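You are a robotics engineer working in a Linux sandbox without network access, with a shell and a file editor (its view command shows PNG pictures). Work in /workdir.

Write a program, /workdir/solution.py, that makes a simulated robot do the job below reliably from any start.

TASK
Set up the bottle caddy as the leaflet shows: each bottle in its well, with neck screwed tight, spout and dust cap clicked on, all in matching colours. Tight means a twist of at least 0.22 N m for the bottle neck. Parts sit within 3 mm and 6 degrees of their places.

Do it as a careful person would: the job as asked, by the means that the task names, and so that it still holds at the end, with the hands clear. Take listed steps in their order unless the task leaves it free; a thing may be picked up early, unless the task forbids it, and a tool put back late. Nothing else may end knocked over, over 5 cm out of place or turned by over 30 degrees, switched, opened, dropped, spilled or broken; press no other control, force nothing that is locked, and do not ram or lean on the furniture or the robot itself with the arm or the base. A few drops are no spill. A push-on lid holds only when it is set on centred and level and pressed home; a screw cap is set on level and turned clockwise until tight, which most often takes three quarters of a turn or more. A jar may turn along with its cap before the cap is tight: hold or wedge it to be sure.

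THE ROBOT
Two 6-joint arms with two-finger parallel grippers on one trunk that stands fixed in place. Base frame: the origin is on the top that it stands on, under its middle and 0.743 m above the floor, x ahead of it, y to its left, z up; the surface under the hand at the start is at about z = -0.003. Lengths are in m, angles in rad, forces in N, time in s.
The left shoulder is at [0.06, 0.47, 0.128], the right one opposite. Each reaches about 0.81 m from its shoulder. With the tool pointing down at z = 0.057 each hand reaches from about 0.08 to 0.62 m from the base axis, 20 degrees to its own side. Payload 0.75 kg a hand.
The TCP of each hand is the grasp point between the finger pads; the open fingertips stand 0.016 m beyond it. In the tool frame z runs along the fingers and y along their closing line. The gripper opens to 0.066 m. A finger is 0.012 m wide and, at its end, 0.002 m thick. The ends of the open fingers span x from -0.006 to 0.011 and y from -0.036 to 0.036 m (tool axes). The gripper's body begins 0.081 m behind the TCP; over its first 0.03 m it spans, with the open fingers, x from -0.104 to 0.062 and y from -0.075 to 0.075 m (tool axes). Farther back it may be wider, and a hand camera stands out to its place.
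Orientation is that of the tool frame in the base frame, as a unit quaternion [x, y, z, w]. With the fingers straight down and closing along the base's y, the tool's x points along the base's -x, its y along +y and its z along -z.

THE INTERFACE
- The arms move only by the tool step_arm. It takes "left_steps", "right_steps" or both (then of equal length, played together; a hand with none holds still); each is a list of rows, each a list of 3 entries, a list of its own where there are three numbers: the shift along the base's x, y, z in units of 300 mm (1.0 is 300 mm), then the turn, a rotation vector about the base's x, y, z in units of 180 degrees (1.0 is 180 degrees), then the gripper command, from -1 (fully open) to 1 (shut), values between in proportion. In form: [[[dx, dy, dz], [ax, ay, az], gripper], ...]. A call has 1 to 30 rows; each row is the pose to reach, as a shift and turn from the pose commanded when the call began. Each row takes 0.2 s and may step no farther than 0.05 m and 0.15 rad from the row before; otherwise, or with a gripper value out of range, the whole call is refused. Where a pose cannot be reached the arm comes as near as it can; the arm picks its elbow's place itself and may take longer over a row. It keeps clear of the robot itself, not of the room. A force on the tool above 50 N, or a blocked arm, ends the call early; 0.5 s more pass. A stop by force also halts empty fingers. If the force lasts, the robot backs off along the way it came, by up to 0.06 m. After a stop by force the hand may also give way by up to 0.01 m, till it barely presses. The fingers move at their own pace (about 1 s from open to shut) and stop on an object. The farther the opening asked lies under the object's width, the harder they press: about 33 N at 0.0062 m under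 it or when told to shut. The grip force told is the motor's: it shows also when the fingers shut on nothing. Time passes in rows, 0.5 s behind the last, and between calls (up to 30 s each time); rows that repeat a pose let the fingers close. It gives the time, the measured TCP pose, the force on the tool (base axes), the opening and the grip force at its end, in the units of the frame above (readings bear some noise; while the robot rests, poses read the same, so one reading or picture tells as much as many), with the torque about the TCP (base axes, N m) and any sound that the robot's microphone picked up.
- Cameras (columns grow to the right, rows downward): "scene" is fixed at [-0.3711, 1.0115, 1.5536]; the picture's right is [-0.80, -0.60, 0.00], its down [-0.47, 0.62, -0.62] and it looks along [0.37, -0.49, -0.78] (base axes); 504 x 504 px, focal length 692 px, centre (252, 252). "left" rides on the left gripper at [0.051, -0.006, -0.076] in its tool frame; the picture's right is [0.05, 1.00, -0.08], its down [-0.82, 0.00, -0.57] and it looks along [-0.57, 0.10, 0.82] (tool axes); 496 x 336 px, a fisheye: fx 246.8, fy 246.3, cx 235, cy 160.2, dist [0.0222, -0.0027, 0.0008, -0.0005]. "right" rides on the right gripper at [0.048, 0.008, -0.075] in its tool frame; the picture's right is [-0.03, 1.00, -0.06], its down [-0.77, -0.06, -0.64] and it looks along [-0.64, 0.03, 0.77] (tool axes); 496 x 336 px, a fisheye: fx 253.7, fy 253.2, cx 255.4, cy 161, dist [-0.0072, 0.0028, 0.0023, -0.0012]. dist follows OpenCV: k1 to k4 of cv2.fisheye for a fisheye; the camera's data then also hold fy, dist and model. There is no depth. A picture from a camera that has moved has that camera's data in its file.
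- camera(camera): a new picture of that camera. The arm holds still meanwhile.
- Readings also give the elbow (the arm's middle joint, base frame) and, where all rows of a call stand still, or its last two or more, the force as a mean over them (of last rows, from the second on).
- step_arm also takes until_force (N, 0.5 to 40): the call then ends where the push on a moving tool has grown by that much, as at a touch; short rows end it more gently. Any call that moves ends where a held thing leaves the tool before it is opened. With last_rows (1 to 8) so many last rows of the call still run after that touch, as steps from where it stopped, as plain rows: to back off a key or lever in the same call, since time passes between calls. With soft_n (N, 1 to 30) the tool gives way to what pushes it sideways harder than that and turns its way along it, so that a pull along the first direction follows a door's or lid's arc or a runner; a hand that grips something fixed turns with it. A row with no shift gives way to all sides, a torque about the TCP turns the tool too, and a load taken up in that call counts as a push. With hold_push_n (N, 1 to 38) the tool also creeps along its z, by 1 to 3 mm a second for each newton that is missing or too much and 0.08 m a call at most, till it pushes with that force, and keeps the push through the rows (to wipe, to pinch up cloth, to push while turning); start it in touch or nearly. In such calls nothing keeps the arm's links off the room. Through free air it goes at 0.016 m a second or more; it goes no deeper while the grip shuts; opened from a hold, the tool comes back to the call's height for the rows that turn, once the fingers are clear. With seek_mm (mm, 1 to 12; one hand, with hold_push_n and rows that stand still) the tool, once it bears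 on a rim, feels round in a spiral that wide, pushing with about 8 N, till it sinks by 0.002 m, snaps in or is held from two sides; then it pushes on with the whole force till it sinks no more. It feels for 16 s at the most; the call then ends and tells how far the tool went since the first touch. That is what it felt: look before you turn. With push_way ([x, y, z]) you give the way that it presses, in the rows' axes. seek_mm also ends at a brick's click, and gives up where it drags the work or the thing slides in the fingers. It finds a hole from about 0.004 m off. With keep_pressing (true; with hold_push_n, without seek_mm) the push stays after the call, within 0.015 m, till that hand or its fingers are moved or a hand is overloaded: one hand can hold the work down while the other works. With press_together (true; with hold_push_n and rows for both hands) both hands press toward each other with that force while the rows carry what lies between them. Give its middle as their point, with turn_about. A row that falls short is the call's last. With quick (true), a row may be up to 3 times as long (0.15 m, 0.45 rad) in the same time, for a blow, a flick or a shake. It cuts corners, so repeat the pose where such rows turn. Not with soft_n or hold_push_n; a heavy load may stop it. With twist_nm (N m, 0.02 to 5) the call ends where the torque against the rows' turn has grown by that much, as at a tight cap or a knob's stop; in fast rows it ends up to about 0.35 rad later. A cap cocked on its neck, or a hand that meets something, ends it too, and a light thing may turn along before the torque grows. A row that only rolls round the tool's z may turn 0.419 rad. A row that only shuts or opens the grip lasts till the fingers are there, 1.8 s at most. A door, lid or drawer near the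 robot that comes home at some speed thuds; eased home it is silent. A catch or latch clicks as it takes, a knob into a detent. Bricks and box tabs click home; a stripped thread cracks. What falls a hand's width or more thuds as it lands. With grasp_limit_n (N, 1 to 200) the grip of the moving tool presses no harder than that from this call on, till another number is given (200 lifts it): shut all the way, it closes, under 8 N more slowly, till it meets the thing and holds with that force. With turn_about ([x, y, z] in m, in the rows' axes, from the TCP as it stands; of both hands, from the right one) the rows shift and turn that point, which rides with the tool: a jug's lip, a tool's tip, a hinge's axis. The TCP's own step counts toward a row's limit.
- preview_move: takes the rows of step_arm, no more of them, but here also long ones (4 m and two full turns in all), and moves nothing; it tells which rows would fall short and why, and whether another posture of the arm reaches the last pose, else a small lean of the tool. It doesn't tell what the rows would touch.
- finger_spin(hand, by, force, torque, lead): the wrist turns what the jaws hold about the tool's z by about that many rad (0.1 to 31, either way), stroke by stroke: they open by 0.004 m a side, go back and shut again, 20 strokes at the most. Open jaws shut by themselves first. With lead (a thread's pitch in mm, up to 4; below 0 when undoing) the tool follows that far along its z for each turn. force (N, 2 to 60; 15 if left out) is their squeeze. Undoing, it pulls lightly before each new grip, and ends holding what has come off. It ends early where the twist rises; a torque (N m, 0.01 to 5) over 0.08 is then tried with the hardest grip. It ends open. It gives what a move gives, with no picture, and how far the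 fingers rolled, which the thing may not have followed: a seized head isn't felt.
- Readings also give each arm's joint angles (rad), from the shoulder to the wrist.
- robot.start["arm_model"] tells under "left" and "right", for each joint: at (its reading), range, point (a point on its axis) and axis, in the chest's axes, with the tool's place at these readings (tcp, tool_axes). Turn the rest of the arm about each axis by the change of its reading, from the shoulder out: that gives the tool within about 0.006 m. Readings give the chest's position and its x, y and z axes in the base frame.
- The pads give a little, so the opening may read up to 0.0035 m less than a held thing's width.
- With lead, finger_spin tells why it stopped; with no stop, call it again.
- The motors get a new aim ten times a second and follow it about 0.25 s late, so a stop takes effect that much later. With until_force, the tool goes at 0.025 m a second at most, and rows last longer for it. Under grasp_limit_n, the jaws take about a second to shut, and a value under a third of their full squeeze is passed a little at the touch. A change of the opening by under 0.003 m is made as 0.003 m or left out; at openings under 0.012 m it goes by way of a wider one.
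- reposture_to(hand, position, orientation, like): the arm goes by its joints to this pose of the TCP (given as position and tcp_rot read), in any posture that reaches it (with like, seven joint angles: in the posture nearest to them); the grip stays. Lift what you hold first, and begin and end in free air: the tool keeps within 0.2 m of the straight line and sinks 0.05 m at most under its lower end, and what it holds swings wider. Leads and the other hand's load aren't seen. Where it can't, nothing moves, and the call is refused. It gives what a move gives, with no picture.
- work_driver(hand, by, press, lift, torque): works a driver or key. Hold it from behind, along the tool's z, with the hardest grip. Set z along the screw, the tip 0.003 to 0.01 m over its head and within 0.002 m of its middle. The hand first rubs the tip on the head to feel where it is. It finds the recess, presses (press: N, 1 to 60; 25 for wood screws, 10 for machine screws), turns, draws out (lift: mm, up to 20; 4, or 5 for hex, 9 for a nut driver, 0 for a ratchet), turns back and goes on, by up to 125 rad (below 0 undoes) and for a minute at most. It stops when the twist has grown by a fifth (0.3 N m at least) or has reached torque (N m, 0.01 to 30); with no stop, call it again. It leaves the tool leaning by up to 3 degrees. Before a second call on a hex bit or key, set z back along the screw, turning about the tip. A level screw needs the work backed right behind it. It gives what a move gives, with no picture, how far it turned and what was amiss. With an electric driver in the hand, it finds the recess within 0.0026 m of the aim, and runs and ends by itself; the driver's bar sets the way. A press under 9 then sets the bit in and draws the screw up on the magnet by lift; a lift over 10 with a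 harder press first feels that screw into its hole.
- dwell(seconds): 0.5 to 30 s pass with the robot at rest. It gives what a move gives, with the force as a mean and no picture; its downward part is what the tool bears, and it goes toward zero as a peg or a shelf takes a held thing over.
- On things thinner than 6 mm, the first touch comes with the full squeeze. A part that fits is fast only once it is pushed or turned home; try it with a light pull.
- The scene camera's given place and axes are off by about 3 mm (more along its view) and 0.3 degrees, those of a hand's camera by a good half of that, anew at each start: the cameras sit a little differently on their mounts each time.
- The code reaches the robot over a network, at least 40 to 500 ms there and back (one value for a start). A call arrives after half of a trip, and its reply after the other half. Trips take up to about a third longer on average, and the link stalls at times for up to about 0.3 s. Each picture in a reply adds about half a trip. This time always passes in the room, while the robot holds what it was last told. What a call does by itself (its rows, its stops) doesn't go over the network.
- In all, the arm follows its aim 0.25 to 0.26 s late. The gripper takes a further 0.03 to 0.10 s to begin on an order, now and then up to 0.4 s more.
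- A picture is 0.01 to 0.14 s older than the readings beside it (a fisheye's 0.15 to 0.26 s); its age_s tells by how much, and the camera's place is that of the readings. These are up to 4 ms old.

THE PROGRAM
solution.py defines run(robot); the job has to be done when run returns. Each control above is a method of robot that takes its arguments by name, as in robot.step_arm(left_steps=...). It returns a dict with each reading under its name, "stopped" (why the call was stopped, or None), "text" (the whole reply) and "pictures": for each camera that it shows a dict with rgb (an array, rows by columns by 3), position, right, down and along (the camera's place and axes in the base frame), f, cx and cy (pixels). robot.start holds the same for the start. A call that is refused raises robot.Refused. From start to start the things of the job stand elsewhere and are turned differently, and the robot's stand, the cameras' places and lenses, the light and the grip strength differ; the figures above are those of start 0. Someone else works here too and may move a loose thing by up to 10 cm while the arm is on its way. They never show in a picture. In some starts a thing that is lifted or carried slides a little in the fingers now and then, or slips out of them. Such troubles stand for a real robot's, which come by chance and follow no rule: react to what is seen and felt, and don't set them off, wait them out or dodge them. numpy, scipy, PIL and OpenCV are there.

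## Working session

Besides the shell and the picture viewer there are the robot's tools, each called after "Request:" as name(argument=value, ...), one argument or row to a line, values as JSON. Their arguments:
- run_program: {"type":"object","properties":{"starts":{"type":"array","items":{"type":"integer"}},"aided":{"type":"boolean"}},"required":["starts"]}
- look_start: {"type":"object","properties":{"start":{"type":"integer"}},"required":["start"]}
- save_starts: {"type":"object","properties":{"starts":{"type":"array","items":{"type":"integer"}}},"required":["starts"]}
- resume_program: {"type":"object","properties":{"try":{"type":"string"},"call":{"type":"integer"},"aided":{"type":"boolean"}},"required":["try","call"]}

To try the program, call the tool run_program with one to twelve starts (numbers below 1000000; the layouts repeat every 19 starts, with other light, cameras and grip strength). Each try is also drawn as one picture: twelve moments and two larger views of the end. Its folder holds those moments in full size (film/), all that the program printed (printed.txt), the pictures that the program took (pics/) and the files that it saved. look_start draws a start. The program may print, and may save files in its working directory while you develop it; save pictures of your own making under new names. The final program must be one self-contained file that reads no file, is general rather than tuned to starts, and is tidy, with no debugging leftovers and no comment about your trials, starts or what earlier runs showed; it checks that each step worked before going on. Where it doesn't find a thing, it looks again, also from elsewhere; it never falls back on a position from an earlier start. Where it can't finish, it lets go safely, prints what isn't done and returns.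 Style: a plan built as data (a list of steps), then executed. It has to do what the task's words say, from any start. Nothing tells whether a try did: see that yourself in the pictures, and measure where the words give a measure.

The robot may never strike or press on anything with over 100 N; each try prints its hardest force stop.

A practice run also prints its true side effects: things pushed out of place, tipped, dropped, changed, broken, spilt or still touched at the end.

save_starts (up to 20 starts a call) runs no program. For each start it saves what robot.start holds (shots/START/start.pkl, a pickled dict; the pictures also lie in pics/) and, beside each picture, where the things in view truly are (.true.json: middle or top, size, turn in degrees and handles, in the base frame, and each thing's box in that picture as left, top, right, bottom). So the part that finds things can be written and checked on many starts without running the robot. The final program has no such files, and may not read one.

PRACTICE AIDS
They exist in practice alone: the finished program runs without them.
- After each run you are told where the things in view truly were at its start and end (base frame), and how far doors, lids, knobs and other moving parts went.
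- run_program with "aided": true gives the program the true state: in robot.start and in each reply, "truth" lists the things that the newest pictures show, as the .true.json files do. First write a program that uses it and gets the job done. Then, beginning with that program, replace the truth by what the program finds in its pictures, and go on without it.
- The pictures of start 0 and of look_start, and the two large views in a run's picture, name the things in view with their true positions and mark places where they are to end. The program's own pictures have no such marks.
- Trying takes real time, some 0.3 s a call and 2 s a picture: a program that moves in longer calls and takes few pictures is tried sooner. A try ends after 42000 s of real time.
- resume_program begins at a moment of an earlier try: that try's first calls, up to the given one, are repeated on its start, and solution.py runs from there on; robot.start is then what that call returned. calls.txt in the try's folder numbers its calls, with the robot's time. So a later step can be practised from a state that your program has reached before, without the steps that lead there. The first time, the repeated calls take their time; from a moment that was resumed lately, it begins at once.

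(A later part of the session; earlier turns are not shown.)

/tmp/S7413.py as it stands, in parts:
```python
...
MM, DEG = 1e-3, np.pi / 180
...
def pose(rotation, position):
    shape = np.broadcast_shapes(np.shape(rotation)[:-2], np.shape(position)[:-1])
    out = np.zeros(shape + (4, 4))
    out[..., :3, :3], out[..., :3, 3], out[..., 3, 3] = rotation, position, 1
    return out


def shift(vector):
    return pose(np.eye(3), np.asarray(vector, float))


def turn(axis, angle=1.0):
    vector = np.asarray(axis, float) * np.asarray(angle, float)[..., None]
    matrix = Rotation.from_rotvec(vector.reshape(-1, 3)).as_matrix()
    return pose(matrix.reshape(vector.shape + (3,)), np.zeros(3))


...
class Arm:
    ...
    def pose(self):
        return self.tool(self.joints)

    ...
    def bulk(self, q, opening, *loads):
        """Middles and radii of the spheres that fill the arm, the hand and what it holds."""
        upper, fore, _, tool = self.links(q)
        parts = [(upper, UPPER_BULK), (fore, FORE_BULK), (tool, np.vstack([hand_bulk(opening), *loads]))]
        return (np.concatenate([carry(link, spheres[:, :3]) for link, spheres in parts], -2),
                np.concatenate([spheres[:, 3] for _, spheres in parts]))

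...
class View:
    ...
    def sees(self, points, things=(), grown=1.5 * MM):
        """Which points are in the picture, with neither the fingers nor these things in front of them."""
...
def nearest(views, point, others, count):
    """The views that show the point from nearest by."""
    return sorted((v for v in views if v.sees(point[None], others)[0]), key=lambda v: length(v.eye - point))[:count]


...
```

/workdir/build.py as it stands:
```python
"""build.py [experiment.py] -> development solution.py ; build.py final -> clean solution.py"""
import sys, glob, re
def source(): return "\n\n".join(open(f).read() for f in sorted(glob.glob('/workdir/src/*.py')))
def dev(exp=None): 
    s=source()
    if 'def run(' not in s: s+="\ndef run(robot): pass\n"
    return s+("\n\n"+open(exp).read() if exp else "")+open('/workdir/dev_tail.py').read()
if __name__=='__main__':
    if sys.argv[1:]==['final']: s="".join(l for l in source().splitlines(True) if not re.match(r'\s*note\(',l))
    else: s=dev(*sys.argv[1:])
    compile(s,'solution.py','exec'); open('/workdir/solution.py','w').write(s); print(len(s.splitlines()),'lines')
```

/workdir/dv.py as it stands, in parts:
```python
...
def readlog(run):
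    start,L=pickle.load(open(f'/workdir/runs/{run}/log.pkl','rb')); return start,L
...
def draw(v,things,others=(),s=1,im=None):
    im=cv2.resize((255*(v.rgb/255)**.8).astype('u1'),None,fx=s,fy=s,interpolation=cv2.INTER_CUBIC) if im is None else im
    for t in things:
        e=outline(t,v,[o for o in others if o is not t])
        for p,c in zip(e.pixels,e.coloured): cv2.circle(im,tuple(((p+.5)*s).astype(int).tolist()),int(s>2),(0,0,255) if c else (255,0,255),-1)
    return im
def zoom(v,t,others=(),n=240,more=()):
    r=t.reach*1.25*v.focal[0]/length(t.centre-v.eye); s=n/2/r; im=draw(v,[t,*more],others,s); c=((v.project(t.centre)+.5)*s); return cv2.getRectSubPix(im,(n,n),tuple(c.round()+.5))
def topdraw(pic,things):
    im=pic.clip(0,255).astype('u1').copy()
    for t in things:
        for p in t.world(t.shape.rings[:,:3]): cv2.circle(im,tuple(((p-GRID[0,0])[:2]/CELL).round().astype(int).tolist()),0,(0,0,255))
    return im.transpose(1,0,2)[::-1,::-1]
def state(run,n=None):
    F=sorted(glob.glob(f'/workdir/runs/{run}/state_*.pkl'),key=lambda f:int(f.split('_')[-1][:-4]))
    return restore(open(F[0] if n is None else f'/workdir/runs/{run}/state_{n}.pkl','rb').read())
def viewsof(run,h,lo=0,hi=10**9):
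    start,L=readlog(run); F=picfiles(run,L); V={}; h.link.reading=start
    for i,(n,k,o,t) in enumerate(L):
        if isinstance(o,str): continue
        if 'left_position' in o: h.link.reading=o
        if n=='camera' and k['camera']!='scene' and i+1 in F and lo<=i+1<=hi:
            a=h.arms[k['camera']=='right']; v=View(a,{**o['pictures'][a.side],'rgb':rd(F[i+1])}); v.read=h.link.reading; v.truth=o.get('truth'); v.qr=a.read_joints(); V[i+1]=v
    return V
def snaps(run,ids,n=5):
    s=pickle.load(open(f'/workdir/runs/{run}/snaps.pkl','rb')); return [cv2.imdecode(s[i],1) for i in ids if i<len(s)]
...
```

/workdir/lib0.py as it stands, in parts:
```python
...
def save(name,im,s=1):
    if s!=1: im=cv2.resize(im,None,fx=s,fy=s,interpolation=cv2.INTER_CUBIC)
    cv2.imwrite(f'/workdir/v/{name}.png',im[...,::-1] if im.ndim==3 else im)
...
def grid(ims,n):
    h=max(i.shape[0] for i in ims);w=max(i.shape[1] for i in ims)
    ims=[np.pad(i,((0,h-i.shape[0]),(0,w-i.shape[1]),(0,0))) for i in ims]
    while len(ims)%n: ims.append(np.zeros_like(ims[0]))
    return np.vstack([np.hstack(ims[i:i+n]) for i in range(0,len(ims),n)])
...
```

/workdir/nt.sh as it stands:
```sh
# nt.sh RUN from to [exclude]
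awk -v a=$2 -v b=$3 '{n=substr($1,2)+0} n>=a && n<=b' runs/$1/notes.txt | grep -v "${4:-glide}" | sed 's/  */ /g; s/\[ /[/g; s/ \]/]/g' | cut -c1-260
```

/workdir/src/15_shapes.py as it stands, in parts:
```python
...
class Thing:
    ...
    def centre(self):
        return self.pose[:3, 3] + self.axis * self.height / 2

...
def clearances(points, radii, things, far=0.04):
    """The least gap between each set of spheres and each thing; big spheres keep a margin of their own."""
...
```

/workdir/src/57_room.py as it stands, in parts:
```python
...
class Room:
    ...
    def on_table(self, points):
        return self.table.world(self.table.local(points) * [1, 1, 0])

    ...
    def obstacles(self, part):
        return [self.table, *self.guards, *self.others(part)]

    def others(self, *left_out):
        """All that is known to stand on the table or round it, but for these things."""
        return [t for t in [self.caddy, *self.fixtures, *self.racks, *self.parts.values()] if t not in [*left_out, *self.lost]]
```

Request:
run_program(
  starts=[20,21,22,24,26,27,29,30],
  aided=true,
)

```text
start 20: the program ran to its end; ended at 3355 s after 2173 calls; force stops 0; side effects: none; picture: runs/029_start20/film.png
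truly, at the start (base frame, m): lime bottle middle [0.463, 0.365, 0.047], turned -28.0 degrees; orange bottle middle [0.317, 0.243, 0.026], turned -71.0 degrees; hibiscus bottle middle [0.46, 0.147, 0.047], turned -166.0 degrees; agave bottle middle [0.409, 0.063, 0.047], turned 81.0 degrees; copper jigger middle [0.177, 0.031, 0.037], turned -11.0 degrees; bottle neck middle [0.54, -0.392, 0.019], turned 142.0 degrees; pour spout middle [0.337, -0.531, 0.008], turned 174.0 degrees; dust cap middle [0.184, 0.293, 0.004], turned 9.0 degrees; bottle neck middle [0.186, -0.434, 0.019], turned 110.0 degrees; pour spout middle [0.431, -0.183, 0.008], turned 9.0 degrees; dust cap middle [0.534, 0.453, 0.004], turned 165.0 degrees; bottle neck middle [0.137, -0.089, 0.019], turned 19.0 degrees; pour spout middle [0.292, -0.483, 0.008], turned 24.0 degrees; dust cap middle [0.596, 0.358, 0.004], turned 75.0 degrees; bottle neck middle [0.187, -0.202, 0.019], turned -73.0 degrees; pour spout middle [0.379, -0.338, 0.021], turned 162.0 degrees
truly, at the end (base frame, m): lime bottle middle [0.318, 0.117, 0.064], turned -6.0 degrees; orange bottle middle [0.31, 0.045, 0.064], turned -6.0 degrees; hibiscus bottle middle [0.303, -0.028, 0.064], turned 174.0 degrees; agave bottle middle [0.295, -0.099, 0.064], turned -6.0 degrees; copper jigger middle [0.287, -0.167, 0.054], turned 7.0 degrees; bottle neck middle [0.318, 0.117, 0.124], turned 62.0 degrees; pour spout middle [0.318, 0.117, 0.16], turned -151.0 degrees; dust cap middle [0.318, 0.117, 0.173], turned 29.0 degrees; bottle neck middle [0.31, 0.045, 0.124], turned -31.0 degrees; pour spout middle [0.31, 0.045, 0.16], turned 169.0 degrees; dust cap middle [0.31, 0.045, 0.173], turned 168.0 degrees; bottle neck middle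 [0.303, -0.028, 0.124], turned -48.0 degrees; pour spout middle [0.303, -0.028, 0.16], turned -171.0 degrees; dust cap middle [0.303, -0.028, 0.173], turned 132.0 degrees; bottle neck middle [0.295, -0.099, 0.124], turned 66.0 degrees; pour spout middle [0.368, -0.337, 0.021], turned -166.0 degrees
insert orange neck: the orange neck is not where it should be
insert yellow spout: the fingers did not get round the yellow spout
insert yellow spout: the yellow spout is nowhere to be seen
insert yellow spout: the yellow spout is nowhere to be seen
insert yellow spout: the yellow spout is nowhere to be seen
insert yellow spout: the yellow spout is nowhere to be seen
insert yellow spout: the yellow spout is nowhere to be seen
insert yellow spout: the yellow spout is nowhere to be seen
insert yellow spout: the yellow spout is nowhere to be seen
Not done: insert yellow spout, click yellow spout, insert yellow cap, click yellow cap

start 21: the program ran to its end; ended at 2235 s after 1694 calls; force stops 1, the hardest at 64 N; side effects: none; picture: runs/029_start21/film.png
truly, at the start (base frame, m): lime bottle middle [0.346, 0.528, 0.047], turned 127.0 degrees; orange bottle middle [0.168, 0.19, 0.047], turned 132.0 degrees; hibiscus bottle middle [0.612, 0.303, 0.047], turned 74.0 degrees; agave bottle middle [0.396, -0.061, 0.047], turned 58.0 degrees; copper jigger middle [0.439, 0.324, 0.037], turned -149.0 degrees; bottle neck middle [0.317, -0.44, 0.016], turned 60.0 degrees; pour spout middle [0.399, -0.178, 0.005], turned -127.0 degrees; dust cap middle [0.248, 0.481, 0.0], turned -131.0 degrees; bottle neck middle [0.09, 0.025, 0.016], turned -98.0 degrees; pour spout middle [0.175, -0.18, 0.005], turned 133.0 degrees; dust cap middle [0.215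, 0.254, 0.014], turned 102.0 degrees; bottle neck middle [0.459, -0.484, 0.016], turned 177.0 degrees; pour spout middle [0.486, -0.301, 0.005], turned -29.0 degrees; dust cap middle [0.308, 0.282, 0.0], turned 18.0 degrees; bottle neck middle [0.221, -0.296, 0.016], turned 32.0 degrees; dust cap middle [0.34, 0.235, 0.0], turned 55.0 degrees
truly, at the end (base frame, m): lime bottle middle [0.314, 0.162, 0.066], turned -3.0 degrees; orange bottle middle [0.309, 0.082, 0.066], turned 86.0 degrees; hibiscus bottle middle [0.304, 0.002, 0.066], turned 87.0 degrees; agave bottle middle [0.3, -0.077, 0.066], turned 87.0 degrees; copper jigger middle [0.295, -0.152, 0.055], turned 0.0 degrees; bottle neck middle [0.314, 0.162, 0.132], turned 79.0 degrees; pour spout middle [0.314, 0.162, 0.172], turned -145.0 degrees; dust cap middle [0.314, 0.162, 0.186], turned 81.0 degrees; bottle neck middle [0.309, 0.082, 0.132], turned 39.0 degrees; pour spout middle [0.309, 0.082, 0.172], turned -45.0 degrees; dust cap middle [0.309, 0.082, 0.186], turned -133.0 degrees; bottle neck middle [0.304, 0.002, 0.132], turned 43.0 degrees; pour spout middle [0.304, 0.002, 0.172], turned -35.0 degrees; dust cap middle [0.304, 0.002, 0.186], turned 169.0 degrees; bottle neck middle [0.3, -0.077, 0.132], turned 70.0 degrees; pour spout middle [0.3, -0.077, 0.172], turned -74.0 degrees
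clear yellow cap: the left arm did not get there: stopped in row 2 (left hand): the force on the tool passed its limit at 64 N (the readings are from after the stop); the commanded pose is now the measured one
insert red bottle: the red bottle does not go in
The caddy is set up.

start 22: the program ran to its end; ended at 3304 s after 1965 calls; force stops 0; side effects: none; picture: runs/029_start22/film.png
truly, at the start (base frame, m): lime bottle middle [0.419, -0.154, 0.046], turned -87.0 degrees; orange bottle middle [0.369, 0.056, 0.046], turned 171.0 degrees; hibiscus bottle middle [0.558, 0.251, 0.046], turned 107.0 degrees; agave bottle middle [0.405, 0.168, 0.046], turned 0.0 degrees; copper jigger middle [0.33, 0.275, 0.036], turned -166.0 degrees; bottle neck middle [0.461, -0.314, 0.015], turned 109.0 degrees; pour spout middle [0.222, -0.521, 0.004], turned -54.0 degrees; dust cap middle [0.084, 0.153, 0.013], turned 72.0 degrees; bottle neck middle [0.247, -0.432, 0.015], turned -91.0 degrees; pour spout middle [0.257, -0.345, 0.004], turned -69.0 degrees; dust cap middle [0.254, 0.329, -0.001], turned 107.0 degrees; bottle neck middle [0.175, -0.307, 0.015], turned 60.0 degrees; pour spout middle [0.334, -0.474, 0.018], turned 148.0 degrees; dust cap middle [0.209, 0.354, -0.001], turned 170.0 degrees; bottle neck middle [0.022, -0.26, 0.015], turned 126.0 degrees; pour spout middle [0.404, -0.065, 0.004], turned -131.0 degrees
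truly, at the end (base frame, m): lime bottle middle [0.287, 0.114, 0.065], turned -95.0 degrees; orange bottle middle [0.28, 0.034, 0.065], turned -95.0 degrees; hibiscus bottle middle [0.558, 0.251, 0.046], turned 107.0 degrees; agave bottle middle [0.267, -0.127, 0.065], turned -5.0 degrees; copper jigger middle [0.261, -0.203, 0.054], turned -121.0 degrees; bottle neck middle [0.287, 0.114, 0.132], turned -20.0 degrees; pour spout middle [0.287, 0.114, 0.172], turned 158.0 degrees; dust cap middle [0.287, 0.114, 0.186], turned 34.0 degrees; bottle neck middle [0.28, 0.034, 0.132], turned 40.0 degrees; pour spout middle [0.28, 0.034, 0.172], turned -62.0 degrees; dust cap middle [0.28, 0.034, 0.186], turned -35.0 degrees; bottle neck middle [0.175, -0.307, 0.015], turned 60.0 degrees; pour spout middle [0.334, -0.474, 0.018], turned 148.0 degrees; dust cap middle [0.209, 0.354, -0.001], turned 170.0 degrees; bottle neck middle [0.267, -0.127, 0.132], turned -6.0 degrees; pour spout middle [0.267, -0.127, 0.172], turned -24.0 degrees
insert red bottle: the red bottle is nowhere to be seen
insert red bottle: the red bottle is nowhere to be seen
insert red bottle: the red bottle is nowhere to be seen
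insert red bottle: the red bottle is nowhere to be seen
insert red bottle: the red bottle is nowhere to be seen
insert red bottle: the red bottle is nowhere to be seen
insert red bottle: the red bottle is nowhere to be seen
insert red bottle: the red bottle is nowhere to be seen
insert green spout: the green spout is not where it should be
insert orange spout: the orange spout has swung in the fingers
insert orange cap: the left arm did not get there: stopped in row 6 (left hand): the held thing left the tool; the commanded pose is now the measured one
Not done: insert red bottle, insert red neck, tighten red neck, insert red spout, click red spout, insert red cap, click red cap

start 24: the program ran to its end; ended at 2876 s after 1772 calls; force stops 0; side effects: none; picture: runs/029_start24/film.png
truly, at the start (base frame, m): lime bottle middle [0.119, 0.331, 0.049], turned -111.0 degrees; orange bottle middle [0.337, 0.284, 0.049], turned 173.0 degrees; hibiscus bottle middle [0.344, -0.366, 0.049], turned -41.0 degrees; agave bottle middle [0.352, 0.453, 0.049], turned 154.0 degrees; copper jigger middle [0.461, 0.402, 0.039], turned 38.0 degrees; bottle neck middle [0.413, -0.16, 0.02], turned -30.0 degrees; pour spout middle [0.35, -0.3, 0.009], turned 100.0 degrees; dust cap middle [0.24, 0.227, 0.005], turned 144.0 degrees; bottle neck middle [0.213, -0.451, 0.02], turned -4.0 degrees; pour spout middle [0.555, -0.258, 0.009], turned -41.0 degrees; dust cap middle [0.329, 0.372, 0.005], turned 77.0 degrees; bottle neck middle [0.561, -0.466, 0.02], turned -75.0 degrees; pour spout middle [0.351, -0.463, 0.009], turned -64.0 degrees; dust cap middle [0.438, 0.216, 0.005], turned 131.0 degrees; bottle neck middle [0.172, -0.083, 0.02], turned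 40.0 degrees; pour spout middle [0.25, -0.268, 0.009], turned 2.0 degrees
truly, at the end (base frame, m): lime bottle middle [0.336, 0.151, 0.066], turned 178.0 degrees; orange bottle middle [0.334, 0.077, 0.066], turned 88.0 degrees; hibiscus bottle middle [0.331, 0.002, 0.066], turned -92.0 degrees; agave bottle middle [0.329, -0.072, 0.066], turned -92.0 degrees; copper jigger middle [0.326, -0.141, 0.056], turned 41.0 degrees; bottle neck middle [0.336, 0.151, 0.128], turned -10.0 degrees; pour spout middle [0.336, 0.151, 0.164], turned -154.0 degrees; dust cap middle [0.336, 0.151, 0.178], turned -126.0 degrees; bottle neck middle [0.334, 0.077, 0.128], turned 9.0 degrees; pour spout middle [0.334, 0.077, 0.164], turned -171.0 degrees; dust cap middle [0.334, 0.077, 0.178], turned -144.0 degrees; bottle neck middle [0.331, 0.002, 0.128], turned 154.0 degrees; dust cap middle [0.331, 0.002, 0.178], turned 156.0 degrees; bottle neck middle [0.329, -0.072, 0.128], turned 99.0 degrees; pour spout middle [0.329, -0.072, 0.164], turned -48.0 degrees; dust cap middle [0.329, -0.072, 0.178], turned 22.0 degrees
insert red neck: the red neck is not where it should be
insert yellow cap: the left arm did not get there: stopped in row 10 (left hand): the held thing left the tool; the commanded pose is now the measured one
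insert yellow cap: the yellow cap is not in the hand
The caddy is set up.

start 26: the program ran to its end; ended at 2504 s after 1685 calls; force stops 0; side effects: none; picture: runs/029_start26/film.png
truly, at the start (base frame, m): lime bottle middle [0.513, 0.413, 0.055], turned 174.0 degrees; orange bottle middle [0.44, 0.028, 0.055], turned -134.0 degrees; hibiscus bottle middle [0.401, 0.335, 0.055], turned 18.0 degrees; agave bottle middle [0.339, -0.333, 0.055], turned -91.0 degrees; copper jigger middle [0.059, 0.212, 0.044], turned 147.0 degrees; bottle neck middle [0.13, 0.046, 0.023], turned -70.0 degrees; pour spout middle [0.329, -0.426, 0.011], turned 19.0 degrees; dust cap middle [0.37, 0.506, 0.006], turned 179.0 degrees; bottle neck middle [0.183, -0.336, 0.023], turned -167.0 degrees; pour spout middle [0.386, -0.21, 0.011], turned -56.0 degrees; dust cap middle [0.23, 0.221, 0.006], turned 119.0 degrees; bottle neck middle [0.198, -0.102, 0.023], turned 137.0 degrees; pour spout middle [0.263, -0.419, 0.011], turned -142.0 degrees; dust cap middle [0.309, 0.4, 0.006], turned 53.0 degrees; bottle neck middle [0.565, -0.28, 0.023], turned 58.0 degrees; pour spout middle [0.271, -0.318, 0.011], turned -2.0 degrees
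truly, at the end (base frame, m): lime bottle middle [0.317, 0.172, 0.075], turned 87.0 degrees; orange bottle middle [0.313, 0.087, 0.075], turned -4.0 degrees; hibiscus bottle middle [0.308, 0.002, 0.075], turned -3.0 degrees; agave bottle middle [0.304, -0.082, 0.075], turned 87.0 degrees; copper jigger middle [0.082, 0.316, 0.018], turned -31.0 degrees; bottle neck middle [0.317, 0.172, 0.145], turned -167.0 degrees; pour spout middle [0.317, 0.172, 0.186], turned -155.0 degrees; dust cap middle [0.317, 0.172, 0.202], turned 34.0 degrees; bottle neck middle [0.313, 0.087, 0.145], turned 159.0 degrees; pour spout middle [0.313, 0.087, 0.186], turned -174.0 degrees; dust cap middle [0.313, 0.087, 0.202], turned -177.0 degrees; bottle neck middle [0.308, 0.002, 0.145], turned -21.0 degrees; pour spout middle [0.308, 0.002, 0.186], turned -41.0 degrees; dust cap middle [0.308, 0.002, 0.202], turned 139.0 degrees; bottle neck middle [0.304, -0.082, 0.145], turned -89.0 degrees; pour spout middle [0.304, -0.082, 0.186], turned -64.0 degrees
insert orange neck: the orange neck is not where it should be
insert copper jigger: the right arm did not get there: stopped in row 7 (right hand): the held thing left the tool; the commanded pose is now the measured one
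insert copper jigger: the copper jigger is nowhere to be seen
insert copper jigger: there is no room to handle the copper jigger
insert copper jigger: there is no room to handle the copper jigger
insert copper jigger: there is no room to handle the copper jigger
insert copper jigger: there is no room to handle the copper jigger
insert copper jigger: there is no room to handle the copper jigger
insert copper jigger: there is no room to handle the copper jigger
Not done: insert copper jigger

start 27: the program ran to its end; ended at 2720 s after 1864 calls; force stops 8, the hardest at 64 N; side effects: none; picture: runs/029_start27/film.png
truly, at the start (base frame, m): lime bottle middle [0.47, 0.2, 0.043], turned 28.0 degrees; orange bottle middle [0.422, 0.431, 0.043], turned 33.0 degrees; hibiscus bottle middle [0.436, -0.133, 0.043], turned 142.0 degrees; agave bottle middle [0.204, 0.336, 0.043], turned -172.0 degrees; copper jigger middle [0.484, 0.333, 0.033], turned -66.0 degrees; bottle neck middle [0.334, -0.52, 0.014], turned 163.0 degrees; pour spout middle [0.189, -0.301, 0.003], turned -165.0 degrees; dust cap middle [0.436, 0.039, -0.001], turned 150.0 degrees; bottle neck middle [0.337, -0.371, 0.014], turned 142.0 degrees; pour spout middle [0.245, -0.491, 0.003], turned -93.0 degrees; dust cap middle [0.2, 0.194, -0.001], turned 105.0 degrees; bottle neck middle [0.148, -0.045, 0.014], turned -89.0 degrees; pour spout middle [0.189, -0.403, 0.003], turned -27.0 degrees; dust cap middle [0.41, 0.213, -0.001], turned 157.0 degrees; bottle neck middle [0.554, -0.354, 0.014], turned -157.0 degrees; pour spout middle [0.54, -0.269, 0.003], turned 150.0 degrees
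truly, at the end (base frame, m): lime bottle middle [0.352, 0.084, 0.06], turned 174.0 degrees; orange bottle middle [0.344, 0.009, 0.06], turned -96.0 degrees; hibiscus bottle middle [0.335, -0.065, 0.06], turned -97.0 degrees; agave bottle middle [0.327, -0.14, 0.06], turned -7.0 degrees; copper jigger middle [0.319, -0.21, 0.05], turned 54.0 degrees; bottle neck middle [0.352, 0.084, 0.123], turned -121.0 degrees; pour spout middle [0.352, 0.084, 0.16], turned -162.0 degrees; dust cap middle [0.352, 0.084, 0.174], turned 27.0 degrees; bottle neck middle [0.344, 0.009, 0.123], turned 30.0 degrees; pour spout middle [0.344, 0.009, 0.16], turned -148.0 degrees; dust cap middle [0.344, 0.009, 0.174], turned 163.0 degrees; bottle neck middle [0.335, -0.065, 0.123], turned 142.0 degrees; pour spout middle [0.335, -0.065, 0.16], turned -63.0 degrees; dust cap middle [0.335, -0.065, 0.174], turned 133.0 degrees; bottle neck middle [0.327, -0.14, 0.123], turned 81.0 degrees; pour spout middle [0.327, -0.14, 0.16], turned -80.0 degrees
insert yellow bottle: the yellow bottle has been moved
insert yellow cap: the left arm did not get there: stopped in row 3 (left hand): the force on the tool passed its limit at 51 N (the readings are from after the stop); the commanded pose is now the measured one
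insert yellow cap: the left arm did not get there: stopped in row 2 (left hand): the force on the tool passed its limit at 60 N (the readings are from after the stop); the commanded pose is now the measured one
insert yellow cap: the left arm did not get there: stopped in row 3 (left hand): the force on the tool passed its limit at 56 N (the readings are from after the stop); the commanded pose is now the measured one
insert yellow cap: the left arm did not get there: stopped in row 3 (left hand): the force on the tool passed its limit at 56 N (the readings are from after the stop); the commanded pose is now the measured one
insert yellow cap: the left arm did not get there: stopped in row 1 (left hand): the force on the tool passed its limit at 52 N (the readings are from after the stop); the commanded pose is now the measured one
insert yellow cap: the left arm did not get there: stopped in row 3 (left hand): the force on the tool passed its limit at 54 N (the readings are from after the stop); the commanded pose is now the measured one
insert yellow cap: the left arm did not get there: stopped in row 2 (left hand): the force on the tool passed its limit at 64 N (the readings are from after the stop); the commanded pose is now the measured one
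insert yellow cap: the left arm did not get there: stopped in row 3 (left hand): the force on the tool passed its limit at 51 N (the readings are from after the stop); the commanded pose is now the measured one
Not done: insert yellow cap, click yellow cap

start 29: the program ran to its end; ended at 2946 s after 1905 calls; force stops 0; side effects: none; picture: runs/029_start29/film.png
truly, at the start (base frame, m): lime bottle middle [0.144, 0.354, 0.047], turned 106.0 degrees; orange bottle middle [0.438, -0.021, 0.047], turned -101.0 degrees; hibiscus bottle middle [0.464, 0.424, 0.047], turned -50.0 degrees; agave bottle middle [0.332, 0.369, 0.047], turned 91.0 degrees; copper jigger middle [0.125, -0.104, 0.037], turned 171.0 degrees; bottle neck middle [0.286, -0.454, 0.015], turned 8.0 degrees; pour spout middle [0.168, -0.299, 0.003], turned -107.0 degrees; dust cap middle [0.44, 0.326, -0.001], turned 122.0 degrees; bottle neck middle [0.272, -0.285, 0.015], turned -27.0 degrees; pour spout middle [0.382, -0.22, 0.003], turned 117.0 degrees; dust cap middle [0.152, 0.091, -0.001], turned -135.0 degrees; bottle neck middle [0.358, -0.326, 0.015], turned -132.0 degrees; pour spout middle [0.352, -0.464, 0.003], turned 88.0 degrees; dust cap middle [0.491, 0.343, -0.001], turned 138.0 degrees; bottle neck middle [0.582, -0.204, 0.015], turned -67.0 degrees; pour spout middle [0.413, 0.108, 0.003], turned -155.0 degrees
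truly, at the end (base frame, m): lime bottle middle [0.312, 0.182, 0.067], turned 92.0 degrees; orange bottle middle [0.315, 0.098, 0.067], turned -178.0 degrees; hibiscus bottle middle [0.317, 0.015, 0.067], turned 92.0 degrees; agave bottle middle [0.32, -0.068, 0.067], turned -178.0 degrees; copper jigger middle [0.323, -0.145, 0.056], turned 115.0 degrees; bottle neck middle [0.312, 0.182, 0.136], turned -89.0 degrees; pour spout middle [0.312, 0.182, 0.177], turned -141.0 degrees; dust cap middle [0.312, 0.182, 0.192], turned 175.0 degrees; bottle neck middle [0.315, 0.098, 0.136], turned 68.0 degrees; pour spout middle [0.315, 0.098, 0.177], turned -157.0 degrees; dust cap middle [0.315, 0.098, 0.192], turned 175.0 degrees; bottle neck middle [0.317, 0.015, 0.136], turned 25.0 degrees; pour spout middle [0.317, 0.015, 0.177], turned -171.0 degrees; dust cap middle [0.317, 0.015, 0.192], turned 176.0 degrees; bottle neck middle [0.32, -0.068, 0.136], turned 113.0 degrees; pour spout middle [0.32, -0.068, 0.177], turned -172.0 degrees
insert orange bottle: the orange bottle does not go in
insert yellow neck: the yellow neck is not in the hand
insert yellow spout: the yellow spout has swung in the fingers
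insert red cap: the left arm did not get there: stopped in row 7 (left hand): the held thing left the tool; the commanded pose is now the measured one
insert yellow cap: the yellow cap does not go in
insert red cap: the red cap lies the other way round
The caddy is set up.

start 30: the program ran to its end; ended at 3479 s after 1922 calls; force stops 1, the hardest at 61 N; side effects: pb orange cap was dropped, not set down; picture: runs/029_start30/film.png
truly, at the start (base frame, m): lime bottle middle [0.353, 0.315, 0.05], turned -75.0 degrees; orange bottle middle [0.308, 0.409, 0.05], turned 73.0 degrees; hibiscus bottle middle [0.436, 0.143, 0.05], turned 117.0 degrees; agave bottle middle [0.635, 0.354, 0.05], turned 97.0 degrees; copper jigger middle [0.061, -0.32, 0.04], turned 81.0 degrees; bottle neck middle [0.555, -0.279, 0.02], turned -168.0 degrees; pour spout middle [0.502, -0.395, 0.009], turned -86.0 degrees; dust cap middle [0.146, 0.242, 0.005], turned -148.0 degrees; bottle neck middle [0.355, -0.318, 0.02], turned 64.0 degrees; pour spout middle [0.442, -0.153, 0.01], turned -130.0 degrees; dust cap middle [0.451, 0.261, 0.005], turned 103.0 degrees; bottle neck middle [0.026, -0.109, 0.02], turned 128.0 degrees; dust cap middle [0.29, 0.325, 0.005], turned 114.0 degrees; bottle neck middle [0.276, -0.332, 0.02], turned 5.0 degrees; pour spout middle [0.437, 0.031, 0.01], turned -66.0 degrees; dust cap middle [0.212, 0.098, 0.006], turned -154.0 degrees
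truly, at the end (base frame, m): lime bottle middle [0.335, 0.126, 0.067], turned 169.0 degrees; orange bottle middle [0.258, 0.294, 0.021], turned 105.0 degrees; hibiscus bottle middle [0.308, -0.023, 0.067], turned 169.0 degrees; agave bottle middle [0.294, -0.098, 0.067], turned -10.0 degrees; copper jigger middle [0.281, -0.167, 0.057], turned -153.0 degrees; bottle neck middle [0.335, 0.126, 0.13], turned -45.0 degrees; pour spout middle [0.335, 0.126, 0.167], turned 165.0 degrees; dust cap middle [0.335, 0.126, 0.181], turned 67.0 degrees; bottle neck middle [0.319, 0.311, 0.021], turned -75.0 degrees; pour spout middle [0.355, 0.321, 0.021], turned 106.0 degrees; dust cap middle [0.308, 0.043, 0.033], turned 150.0 degrees; bottle neck middle [0.308, -0.023, 0.13], turned -69.0 degrees; pour spout middle [0.308, -0.023, 0.167], turned -31.0 degrees; dust cap middle [0.308, -0.023, 0.181], turned 26.0 degrees; bottle neck middle [0.294, -0.098, 0.13], turned -32.0 degrees; pour spout middle [0.294, -0.098, 0.167], turned 171.0 degrees
insert orange spout: the orange spout has swung in the fingers
insert green cap: the red cap has been moved
insert orange cap: the orange bottle is not where it should be
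insert orange cap: the orange bottle is not where it should be
insert orange cap: the orange cap is not where it should be
insert orange cap: the left arm did not get there: stopped in row 1 (left hand): the force on the tool passed its limit at 61 N (the readings are from after the stop); the commanded pose is now the measured one
insert orange cap: the orange cap is not where it should be
insert orange cap: the orange cap is not where it should be
insert orange cap: the orange cap is not where it should be
insert orange cap: the orange cap is not in the hand
insert copper jigger: the right arm has no free way
Not done: insert orange cap, click orange cap
```

```bash
cd /workdir && grep -n "yellow spout" runs/029_start20/notes.txt | cut -c1-200 | sed 's/  */ /g' | head -48
```

```text
77:[70] yellow spout [ 0.3269 0.4209 -0. ] 7 0.278
78:[70] yellow spout [ 0.3762 -0.3604 0.0161] 7 0.463
79:[70] found yellow spout 0.463 [ 0.3762 -0.3604 0.0161] [ 0.5919 -0.8031 -0.0687]
110:[70] yellow spout [ 0.3762 -0.3604 0.0161] 7 0.463
111:[70] yellow spout [0.3497 0.4307 0.0074] 0 0
112:[70] found yellow spout 0.463 [ 0.3762 -0.3604 0.0161] [ 0.5919 -0.8031 -0.0687]
141:[70] STEP clear yellow spout 
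1238:[1070] STEP insert yellow spout checkpoint 1070
1239:[1070] choice yellow spout [inf, 7.8] right 45
1242:[1074] refit yellow spout 1 0.31 [-7.3 8.7 0.1] [-0.4 -0.3 8.9] #246
1246:[1078] refit yellow spout 2 0.32 [-1.5 2. -0.1] [0.4 0.4 3.4] #247
1250:[1083] refit yellow spout 2 0.2 [-2.8 3.1 -0.7] [1.2 1.5 3.5] #248
1255:[1088] SETBACK insert yellow spout the fingers did not get round the yellow spout
1259:[1095] yellow spout [ 0.3833 -0.3415 0.0066] 0 0
1260:[1095] relocate yellow spout [0.21, 0.0, 0.0] [ 0.3645 -0.3466 0.0153] [ 0.368 -0.3479 0.0145] [ 0.6685 -0.7222 -0.1776] ['#249', '#250', '#251']
1261:[1095] STEP insert yellow spout checkpoint 1095
1298:[1163] yellow spout [0.3497 0.4324 0.0075] 0 0
1299:[1163] found yellow spout 0 None None
1300:[1163] yellow spout [0.3497 0.4324 0.0075] 0 0
1301:[1163] found yellow spout 0 None None
1302:[1163] yellow spout [0.3497 0.4324 0.0075] 0 0
1303:[1163] yellow spout [ 0.3425 0.4494 -0.0049] 7 0.158
1304:[1163] yellow spout [0.3505 0.4341 0.0115] 0 0
1305:[1163] yellow spout [0.3358 0.4292 0.0215] 0 0
1306:[1163] found yellow spout 0.158 [ 0.3425 0.4494 -0.0049] [ 0.1967 0.9404 -0.2773]
1307:[1163] SETBACK insert yellow spout the yellow spout is nowhere to be seen
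1344:[1231] yellow spout [0.3504 0.4338 0.0075] 0 0
1345:[1231] found yellow spout 0 None None
1346:[1231] yellow spout [0.3504 0.4338 0.0075] 0 0
1347:[1231] found yellow spout 0 None None
1348:[1231] yellow spout [0.3504 0.4338 0.0075] 0 0
1349:[1231] yellow spout [ 0.3435 0.4496 -0.0069] 7 0.1637
1350:[1231] yellow spout [0.3502 0.4349 0.0115] 0 0
1351:[1231] yellow spout [0.3363 0.4305 0.0215] 0 0
1352:[1231] found yellow spout 0.1637 [ 0.3435 0.4496 -0.0069] [ 0.157 0.9503 -0.269 ]
1356:[1237] yellow spout [ 0.3828 -0.3418 0.0066] 0 0
1357:[1237] relocate yellow spout [0.18, 0.0, 0.0] [ 0.3645 -0.3466 0.0153] [ 0.3683 -0.3477 0.0138] [ 0.6705 -0.7271 -0.1476] ['#252', '#253', '#254']
1358:[1237] STEP insert yellow spout checkpoint 1237
1395:[1305] yellow spout [0.3506 0.4313 0.0075] 0 0
1396:[1305] found yellow spout 0 None None
1397:[1305] yellow spout [0.3506 0.4313 0.0075] 0 0
1398:[1305] found yellow spout 0 None None
1399:[1305] yellow spout [0.3506 0.4313 0.0075] 0 0
1400:[1305] yellow spout [ 0.3443 0.4242 -0.0089] 7 0.0725
1401:[1305] yellow spout [0.3515 0.4326 0.0115] 0 0
1402:[1305] yellow spout [0.3348 0.4275 0.0215] 0 0
1403:[1305] found yellow spout 0.0725 [ 0.3443 0.4242 -0.0089] [ 0.6306 -0.7264 -0.2733]
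1404:[1305] SETBACK insert yellow spout the yellow spout is nowhere to be seen
```

```bash
cd /workdir && cat > /tmp/a.py <<'E'
from dv import *
h=state('029_start20'); print([(r.kind,r.centre) for r in h.room.racks])
ims=snaps('029_start20',[246,249,250,251])
h=state('029_start22'); print([(r.kind,r.centre) for r in h.room.racks]); p=h.room.parts['bottle','red']; p.pose=shift([.558,.251,-.008])@turn(Z,107*DEG)
ims+=[zoom(v,p,h.room.others(p),256) for v in nearest(h.overview,p.centre,h.room.others(p),4)]
save('a',grid(ims,4))
E
./py /tmp/a.py; grep "rack" runs/029_start20/notes.txt | head -6;  grep "red bottle\|red cap\|red neck\|red spout\|jigger" runs/029_start22/notes.txt | head -30 | sed 's/  */ /g'
```

```text
[('peg rack', array([0.2652, 0.3699, 0.0063])), ('socket rack', array([ 0.3509, -0.3498,  0.0077]))]
[('peg rack', array([0.1288, 0.2221, 0.0064])), ('socket rack', array([ 0.3395, -0.4213,  0.0022]))]
[70] peg rack 0.6295 [0.2652 0.3699 0.0063]
[70] peg rack 0.6353 [0.2652 0.3699 0.0063]
[70] peg rack 0.6358 [0.2652 0.3699 0.0063]
[70] socket rack 0.5342 [ 0.351  -0.3498  0.0076]
[70] socket rack 0.5346 [ 0.351  -0.3498  0.0077]
[70] socket rack 0.5364 [ 0.3509 -0.3498  0.0077]
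[70] red bottle [ 0.1682 -0.3087 0.0418] 7 0.1654
[70] red bottle [0.3169 0.2335 0.0443] 7 0.02243
[70] red bottle [0.3571 0.3055 0.0462] 7 0.001701
[70] found red bottle 0.1654 [ 0.1682 -0.3087 0.0418] [0.0041 0.0034 1. ]
[70] copper jigger [0.3239 0.2764 0.0354] 7 0.837
[70] found copper jigger 0.837 [0.3239 0.2764 0.0354] [0.0048 0.0025 1. ]
[70] red neck [ 0.3225 -0.4688 0.0158] 7 0.01331
[70] red neck [ 0.1693 -0.3071 0.0128] 7 0.8339
[70] found red neck 0.8339 [ 0.1693 -0.3071 0.0128] [0.0002 0.0089 1. ]
[70] red spout [ 0.329 -0.4729 0.0152] 7 0.6583
[70] found red spout 0.6583 [ 0.329 -0.4729 0.0152] [ 0.9051 -0.4067 -0.1244]
[70] red cap [ 0.2019 0.3552 -0.001 ] 6 0.9255
[70] found red cap 0.9255 [ 0.2019 0.3552 -0.001 ] [ 0.1432 0.9883 -0.0526]
[70] red bottle [ 0.1684 -0.304 0.0468] 0 0
[70] red bottle [0.2124 0.3534 0.0501] 5 0.01075
[70] red bottle [0.5383 0.2474 0.0468] 0 0
[70] found red bottle 0.01075 [0.2124 0.3534 0.0501] [0.0019 0.0007 1. ]
[70] red bottle [ 0.1684 -0.304 0.0468] 0 0
[70] red bottle [0.2124 0.3534 0.0501] 5 0.01075
[70] red bottle [0.5383 0.2474 0.0468] 0 0
[70] red bottle [0.2081 0.3597 0.0219] 6 0.002346
[70] red bottle [0.5707 0.2458 0.0165] 0 0
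[70] red bottle [ 0.1792 -0.306 0.0165] 0 0
[70] found red bottle 0.01075 [0.2124 0.3534 0.0501] [0.0019 0.0007 1. ]
[70] STEP clear copper jigger 
[70] clear copper jigger 4.44 5.803
[70] STEP clear red neck 
[70] STEP clear red spout 
[70] STEP clear red cap 
[172] STEP insert red bottle checkpoint 172
```

View /workdir/v/a.png

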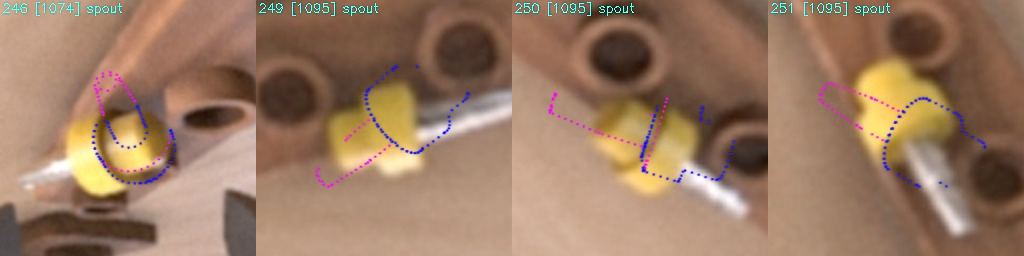

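```bash
cd /workdir && cat > /tmp/a.py <<'E'
from dv import *
h=state('029_start22'); R=h.room; p=R.parts['bottle','red']; p.pose=shift([.555,.251,-.008])@turn(Z,107*DEG)
print(R.leaflet.pose, R.leaflet.shape.radius,R.leaflet.height)
V=nearest(h.overview,p.centre,[],6)
for v in V: print(v.eye,[t.kind for t in R.others(p) if not v.sees(p.centre[None],[t])[0]])
save('a',grid([draw(v,[p,R.leaflet],[],.8) for v in V],3))
E
./py /tmp/a.py; grep "leaflet" runs/029_start*/notes.txt | cut -c1-100
```

```text
[[ 0.8638  0.045   0.5018  0.4845]
 [-0.0389  0.999  -0.0226  0.0322]
 [-0.5023  0.      0.8647 -0.0055]
 [ 0.      0.      0.      1.    ]] 0.24911151754922514 0.29071406153208673
[0.4052 0.1416 0.306 ] ['leaflet']
[0.4591 0.1725 0.363 ] ['leaflet']
[0.4667 0.3219 0.3804] ['leaflet']
[0.4588 0.0833 0.3745] ['leaflet']
[0.3372 0.3956 0.3293] ['leaflet']
[0.3826 0.2401 0.3924] ['leaflet']
runs/029_start20/notes.txt:[70] leaflet 20 10 391.9
runs/029_start21/notes.txt:[70] leaflet 18 15 445.3
runs/029_start22/notes.txt:[70] leaflet 15 34 494.2
runs/029_start24/notes.txt:[70] leaflet 14 15 423.1
runs/029_start26/notes.txt:[70] leaflet 17 13 421.8
runs/029_start27/notes.txt:[70] leaflet 19 15 440.5
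runs/029_start29/notes.txt:[70] leaflet 16 14 446.9
runs/029_start30/notes.txt:[70] leaflet 15 13 410.6
```

View /workdir/v/a.png

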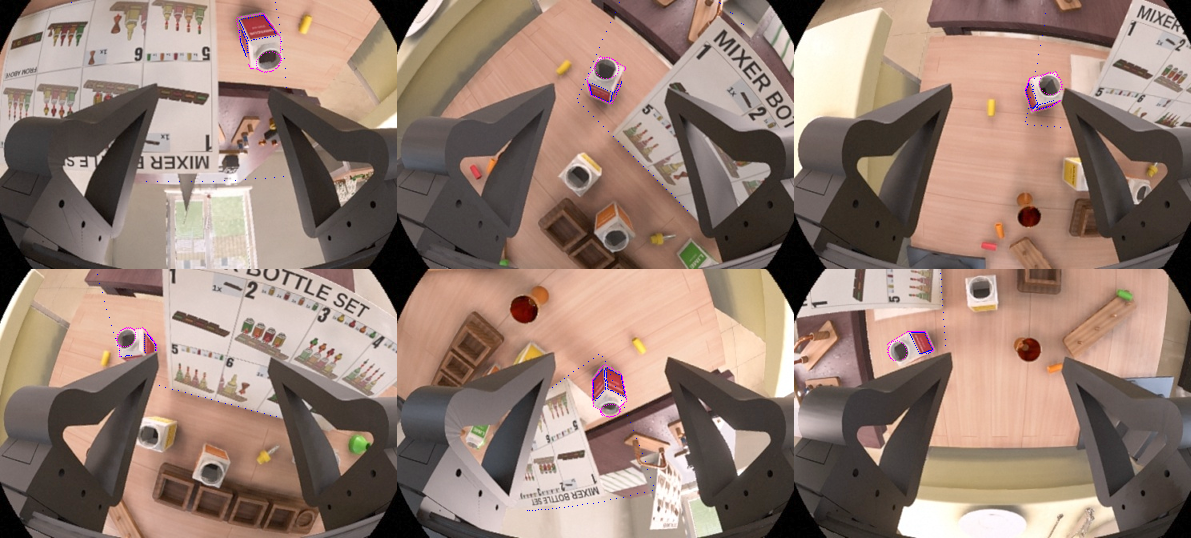

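```bash
cd /workdir && n=$(grep -m1 "SETBACK clear" runs/029_start21/notes.txt | tr -d '[]' | cut -d' ' -f1); grep "found yellow cap\|rack" runs/029_start21/notes.txt | head -3; sh nt.sh 029_start21 $((n-26)) $((n+3)) "open end\|STEP"; echo; n=$(grep -m1 "SETBACK insert yellow cap" runs/029_start27/notes.txt | tr -d '[]' | cut -d' ' -f1); grep "found yellow cap\|rack" runs/029_start27/notes.txt | head -3; sh nt.sh 029_start27 $((n-22)) $((n+3)) "open end"
```

```text
[70] found yellow cap 0.8202 [0.3368 0.2397 0.0026] [ 0.8414 -0.5379 -0.0513]
[70] peg rack 0.5192 [0.2244 0.3553 0.0096]
[70] peg rack 0.5267 [0.2243 0.3552 0.0094]
[93] released 0.8259 3.317
[94] glide 6 [-1.9 0.5 -6.4] [-3.4 8.5 3.6 1.1 -5.5 1.7]
[95] refit orange cap 1 0.85 [0.2 0.4 2.7] [-0.5 0.7 0.3] #5
[95] clear red cap 9.463 8.229
[95] clear yellow cap 24.68 11.2
[96] glide 22 [-0.5 0.7 0.9] [-0.6 -5. 2.3 2.5 0.6 -5.]
[98] glide 8 [0.2 0.2 -1.6] [2. 5.9 -1.5 -3.3 0.8 0.4]
[99] refit yellow cap 1 0.9 [0.2 0.6 0.4] [-0.1 -0.1 1.1] #6
[100] glide 6 [-0.4 0.7 -0.2] [2.8 -0.2 0. -8.3 3.6 14.3]
[100] settle 0 [0.4 -0.7 0.2]
[101] refit yellow cap 2 0.89 [0.1 -0.1 -0.2] [-0.1 -0.1 -0.2] #7
[102] glide 4 [0.5 -0.4 -0.3] [-2.7 2.1 -1.3 12.5 -0.8 -13.4]
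[102] settle 0 [-0.5 0.4 0.3]
[103] refit yellow cap 2 0.86 [0.2 -0.1 -0.2] [-0.2 -0.2 -0.2] #8
[104] glide 2 [0.1 -0.7 0.6] [-3. 0.1 -3.3 6.8 4.9 -9.4]
[104] lower 0.2555 [0.1 -0.7 0.9] [1. -1.5 3.4]
[105] took yellow cap 10.1 15.72 14.8 0.2097 [-0.1 -0.3 -0.5]
[106] glide 6 [0.1 1.4 0.5] [2. -3. 1.2 3.1 2.9 0.6]
[107] hold yellow cap 0.75 [-0.1 -0.1 -0.7] [-0.3 0.6 -0.7] #9
[107] choice yellow cap [8.0, 24.7, 36.0] left -113
[109] glide 30 [0.1 -0. 1.] [-2.4 -6.6 -0.3 2.4 -2.1 -6.1]
[111] glide 8 [-1.4 0.2 -0.8] [-3.6 5.6 0.3 -4.3 -0. 4.4]
[112] hold yellow cap 0.78 [0.2 -0. -0.1] [0. 0.2 0.] #10
[113] glide 4 [0. 0.5 -0.4] [2.3 3.4 -0.2 -0.8 2.1 1.7]
[114] glide 2 [0.4 -0.3 -0.2] [3.7 5.7 -3.6 -0.7 4.2 4.5]
[114] lower 6 [0.4 -0.3 5.8] [0.2 -2.1 3.5]
[115] glide 2 [-0. -0.3 2.3] [6.3 -3.7 -5.2 -1.9 15.9 0.8]
[115] lower 2 [-0. -0.3 4.3] [2.3 4.1 19.7]
[116] glide 2 [0.1 -0.7 3.4] [11.1 -7. -5.9 -5.9 20.6 5.]
[116] lower -2 [0.1 -0.7 1.4] [2.9 7.7 27.7]
[117] robot: step_arm ['stopped in row 2 (left hand): the force on the tool passed its limit at 64 N (the readings are from after the stop); the commanded pose is now the measured one']
[118] SETBACK clear yellow cap the left arm did not get there: stopped in row 2 (left hand): the force on the tool passed its limit at 64 N (the readings are from after the stop); the commanded pose is now the measured one
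[120] glide 39 [-0.4 -0.7 -1.4] [1.1 7.5 -1.2 -0.2 -1.3 2.9]

[70] found yellow cap 0.8548 [ 0.3441  0.3327 -0.002 ] [ 0.35    0.9361 -0.0346]
[70] peg rack 0.4894 [0.3582 0.2712 0.0035]
[70] peg rack 0.4916 [0.3581 0.2711 0.0035]
[1327] robot: step_arm ['heard: snap']
[1327] push [0. -0.6 -6.1] [-1.5 -2.3 3.8]
[1330] glide 6 [0.7 -0.5 5.1] [-0.1 -8. -4.1 -4.4 -2.6 -0.1]
[1331] clicked ([('bottle', [335, -65, 60], 0), ('neck', [335, -65, 123], 0), ('spout', [335, -65, 160], 0), ('cap', [335, -65, 174], 0)], array([339.3, -65.1, 175.]))
[1331] STEP insert yellow cap checkpoint 1331
[1331] choice yellow cap [12.4, inf, 16.0, inf] left 60
[1332] glide 15 [0. -2.4 0.2] [-5.5 -1.3 0.5 -3.5 1.1 -0.5]
[1333] glide 22 [0.1 -1.4 -1.2] [-7.5 -3. 4.4 4.3 -11.9 -4.3]
[1335] glide 8 [-0.7 0.4 -2.9] [1.9 4.3 6.9 -3.6 -9. 6.6]
[1336] refit yellow cap 1 0.82 [-0.1 -0. -0.5] [0.4 -0.1 0.5] #301
[1337] glide 6 [0.6 -0.2 0.6] [-1.1 1.1 -4.4 2.4 4. -4.9]
[1337] settle 0 [-0.6 0.2 -0.6]
[1338] refit yellow cap 2 0.77 [0.6 0.4 0.6] [0.3 -0.1 0.3] #302
[1339] glide 4 [2.1 2.6 7.] [12.8 -17.8 -3.8 0.5 16.6 -0.6]
[1342] settle 2 [-2.5 -2.2 -6.9]
[1343] refit yellow cap 2 0.83 [0.1 0.2 0.2] [0.4 -0.1 0.1] #303
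[1344] glide 2 [2. 1.8 6.6] [14.6 -22.3 7.8 -17.1 2. 7.8]
[1347] settle 2 [-2.3 -1.4 -6.6]
[1348] robot: step_arm ['stopped in row 3 (left hand): the force on the tool passed its limit at 51 N (the readings are from after the stop); the commanded pose is now the measured one']
[1349] SETBACK insert yellow cap the left arm did not get there: stopped in row 3 (left hand): the force on the tool passed its limit at 51 N (the readings are from after the stop); the commanded pose is now the measured one
[1351] glide 26 [0.7 1.2 0.7] [5.2 -3.3 0.8 -0.8 -2. 5.]
```

```bash
cd /workdir && cat > /tmp/a.py <<'E'
from dv import *
h=state('029_start27'); top=topdraw(h.room.picture,h.room.racks+[h.room.caddy])
h=state('029_start27',1331); V=viewsof('029_start27',h,1331,1346); ims=[draw(V[i],h.room.racks,[],.8) for i in (1334,1343)]+[cv2.resize(top,(397,269))]
h=state('029_start21'); top=topdraw(h.room.picture,h.room.racks+[h.room.caddy]); V=viewsof('029_start21',h,110,113); ims+=[draw(V[i],h.room.racks+h.room.fixtures,[],.8) for i in (110,112)]+[cv2.resize(top,(397,269))]
st,L=readlog('029_start21'); h.link.reading=L[115][2]; a=h.arms[0]; print(a.pose, h.room.on_table(a.pose[:3,3]), h.room.table.axis,[(t.kind,g.round(4)) for t,g in zip(h.room.obstacles(None),clearances(*a.bulk(a.joints,.029),h.room.obstacles(None))) if g<.02]); print(L[116][1])
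save('a',grid(ims,3))
E
./py /tmp/a.py
```

```text
[[ 0.9244 -0.0078 -0.3813  0.0476]
 [-0.0074 -1.      0.0026  0.2793]
 [-0.3813  0.0004 -0.9245  0.0137]
 [ 0.      0.      0.      1.    ]] [ 0.0476  0.2794 -0.0048] [ 0.0014 -0.0042  1.    ] [('table', np.float64(0.0002)), ('guard', np.float64(0.0132)), ('bottle', np.float64(0.0165)), ('cap', np.float64(0.0009))]
{'left_steps': [[[0.0017915841401104176, -0.010044252758698951, 0.010102401557196643], [-0.0040415575857652, -0.0014708367557581018, -0.0006408368954390333], 0.12121212121212122], [[0.0017915841401104176, -0.010044252758698951, 0.010102401557196643], [-0.0040415575857652, -0.0014708367557581018, -0.0006408368954390333], 0.12121212121212122], [[0.0017915841401104176, -0.010044252758698951, 0.010102401557196643], [-0.0040415575857652, -0.0014708367557581018, -0.0006408368954390333], 0.12121212121212122], [[0.0017915841401104176, -0.010044252758698951, 0.010102401557196643], [-0.0040415575857652, -0.0014708367557581018, -0.0006408368954390333], 0.12121212121212122], [[0.0017915841401104176, -0.010044252758698951, 0.010102401557196643], [-0.0040415575857652, -0.0014708367557581018, -0.0006408368954390333], 0.12121212121212122], [[0.0017915841401104176, -0.010044252758698951, 0.010102401557196643], [-0.0040415575857652, -0.0014708367557581018, -0.0006408368954390333], 0.12121212121212122]]}
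```

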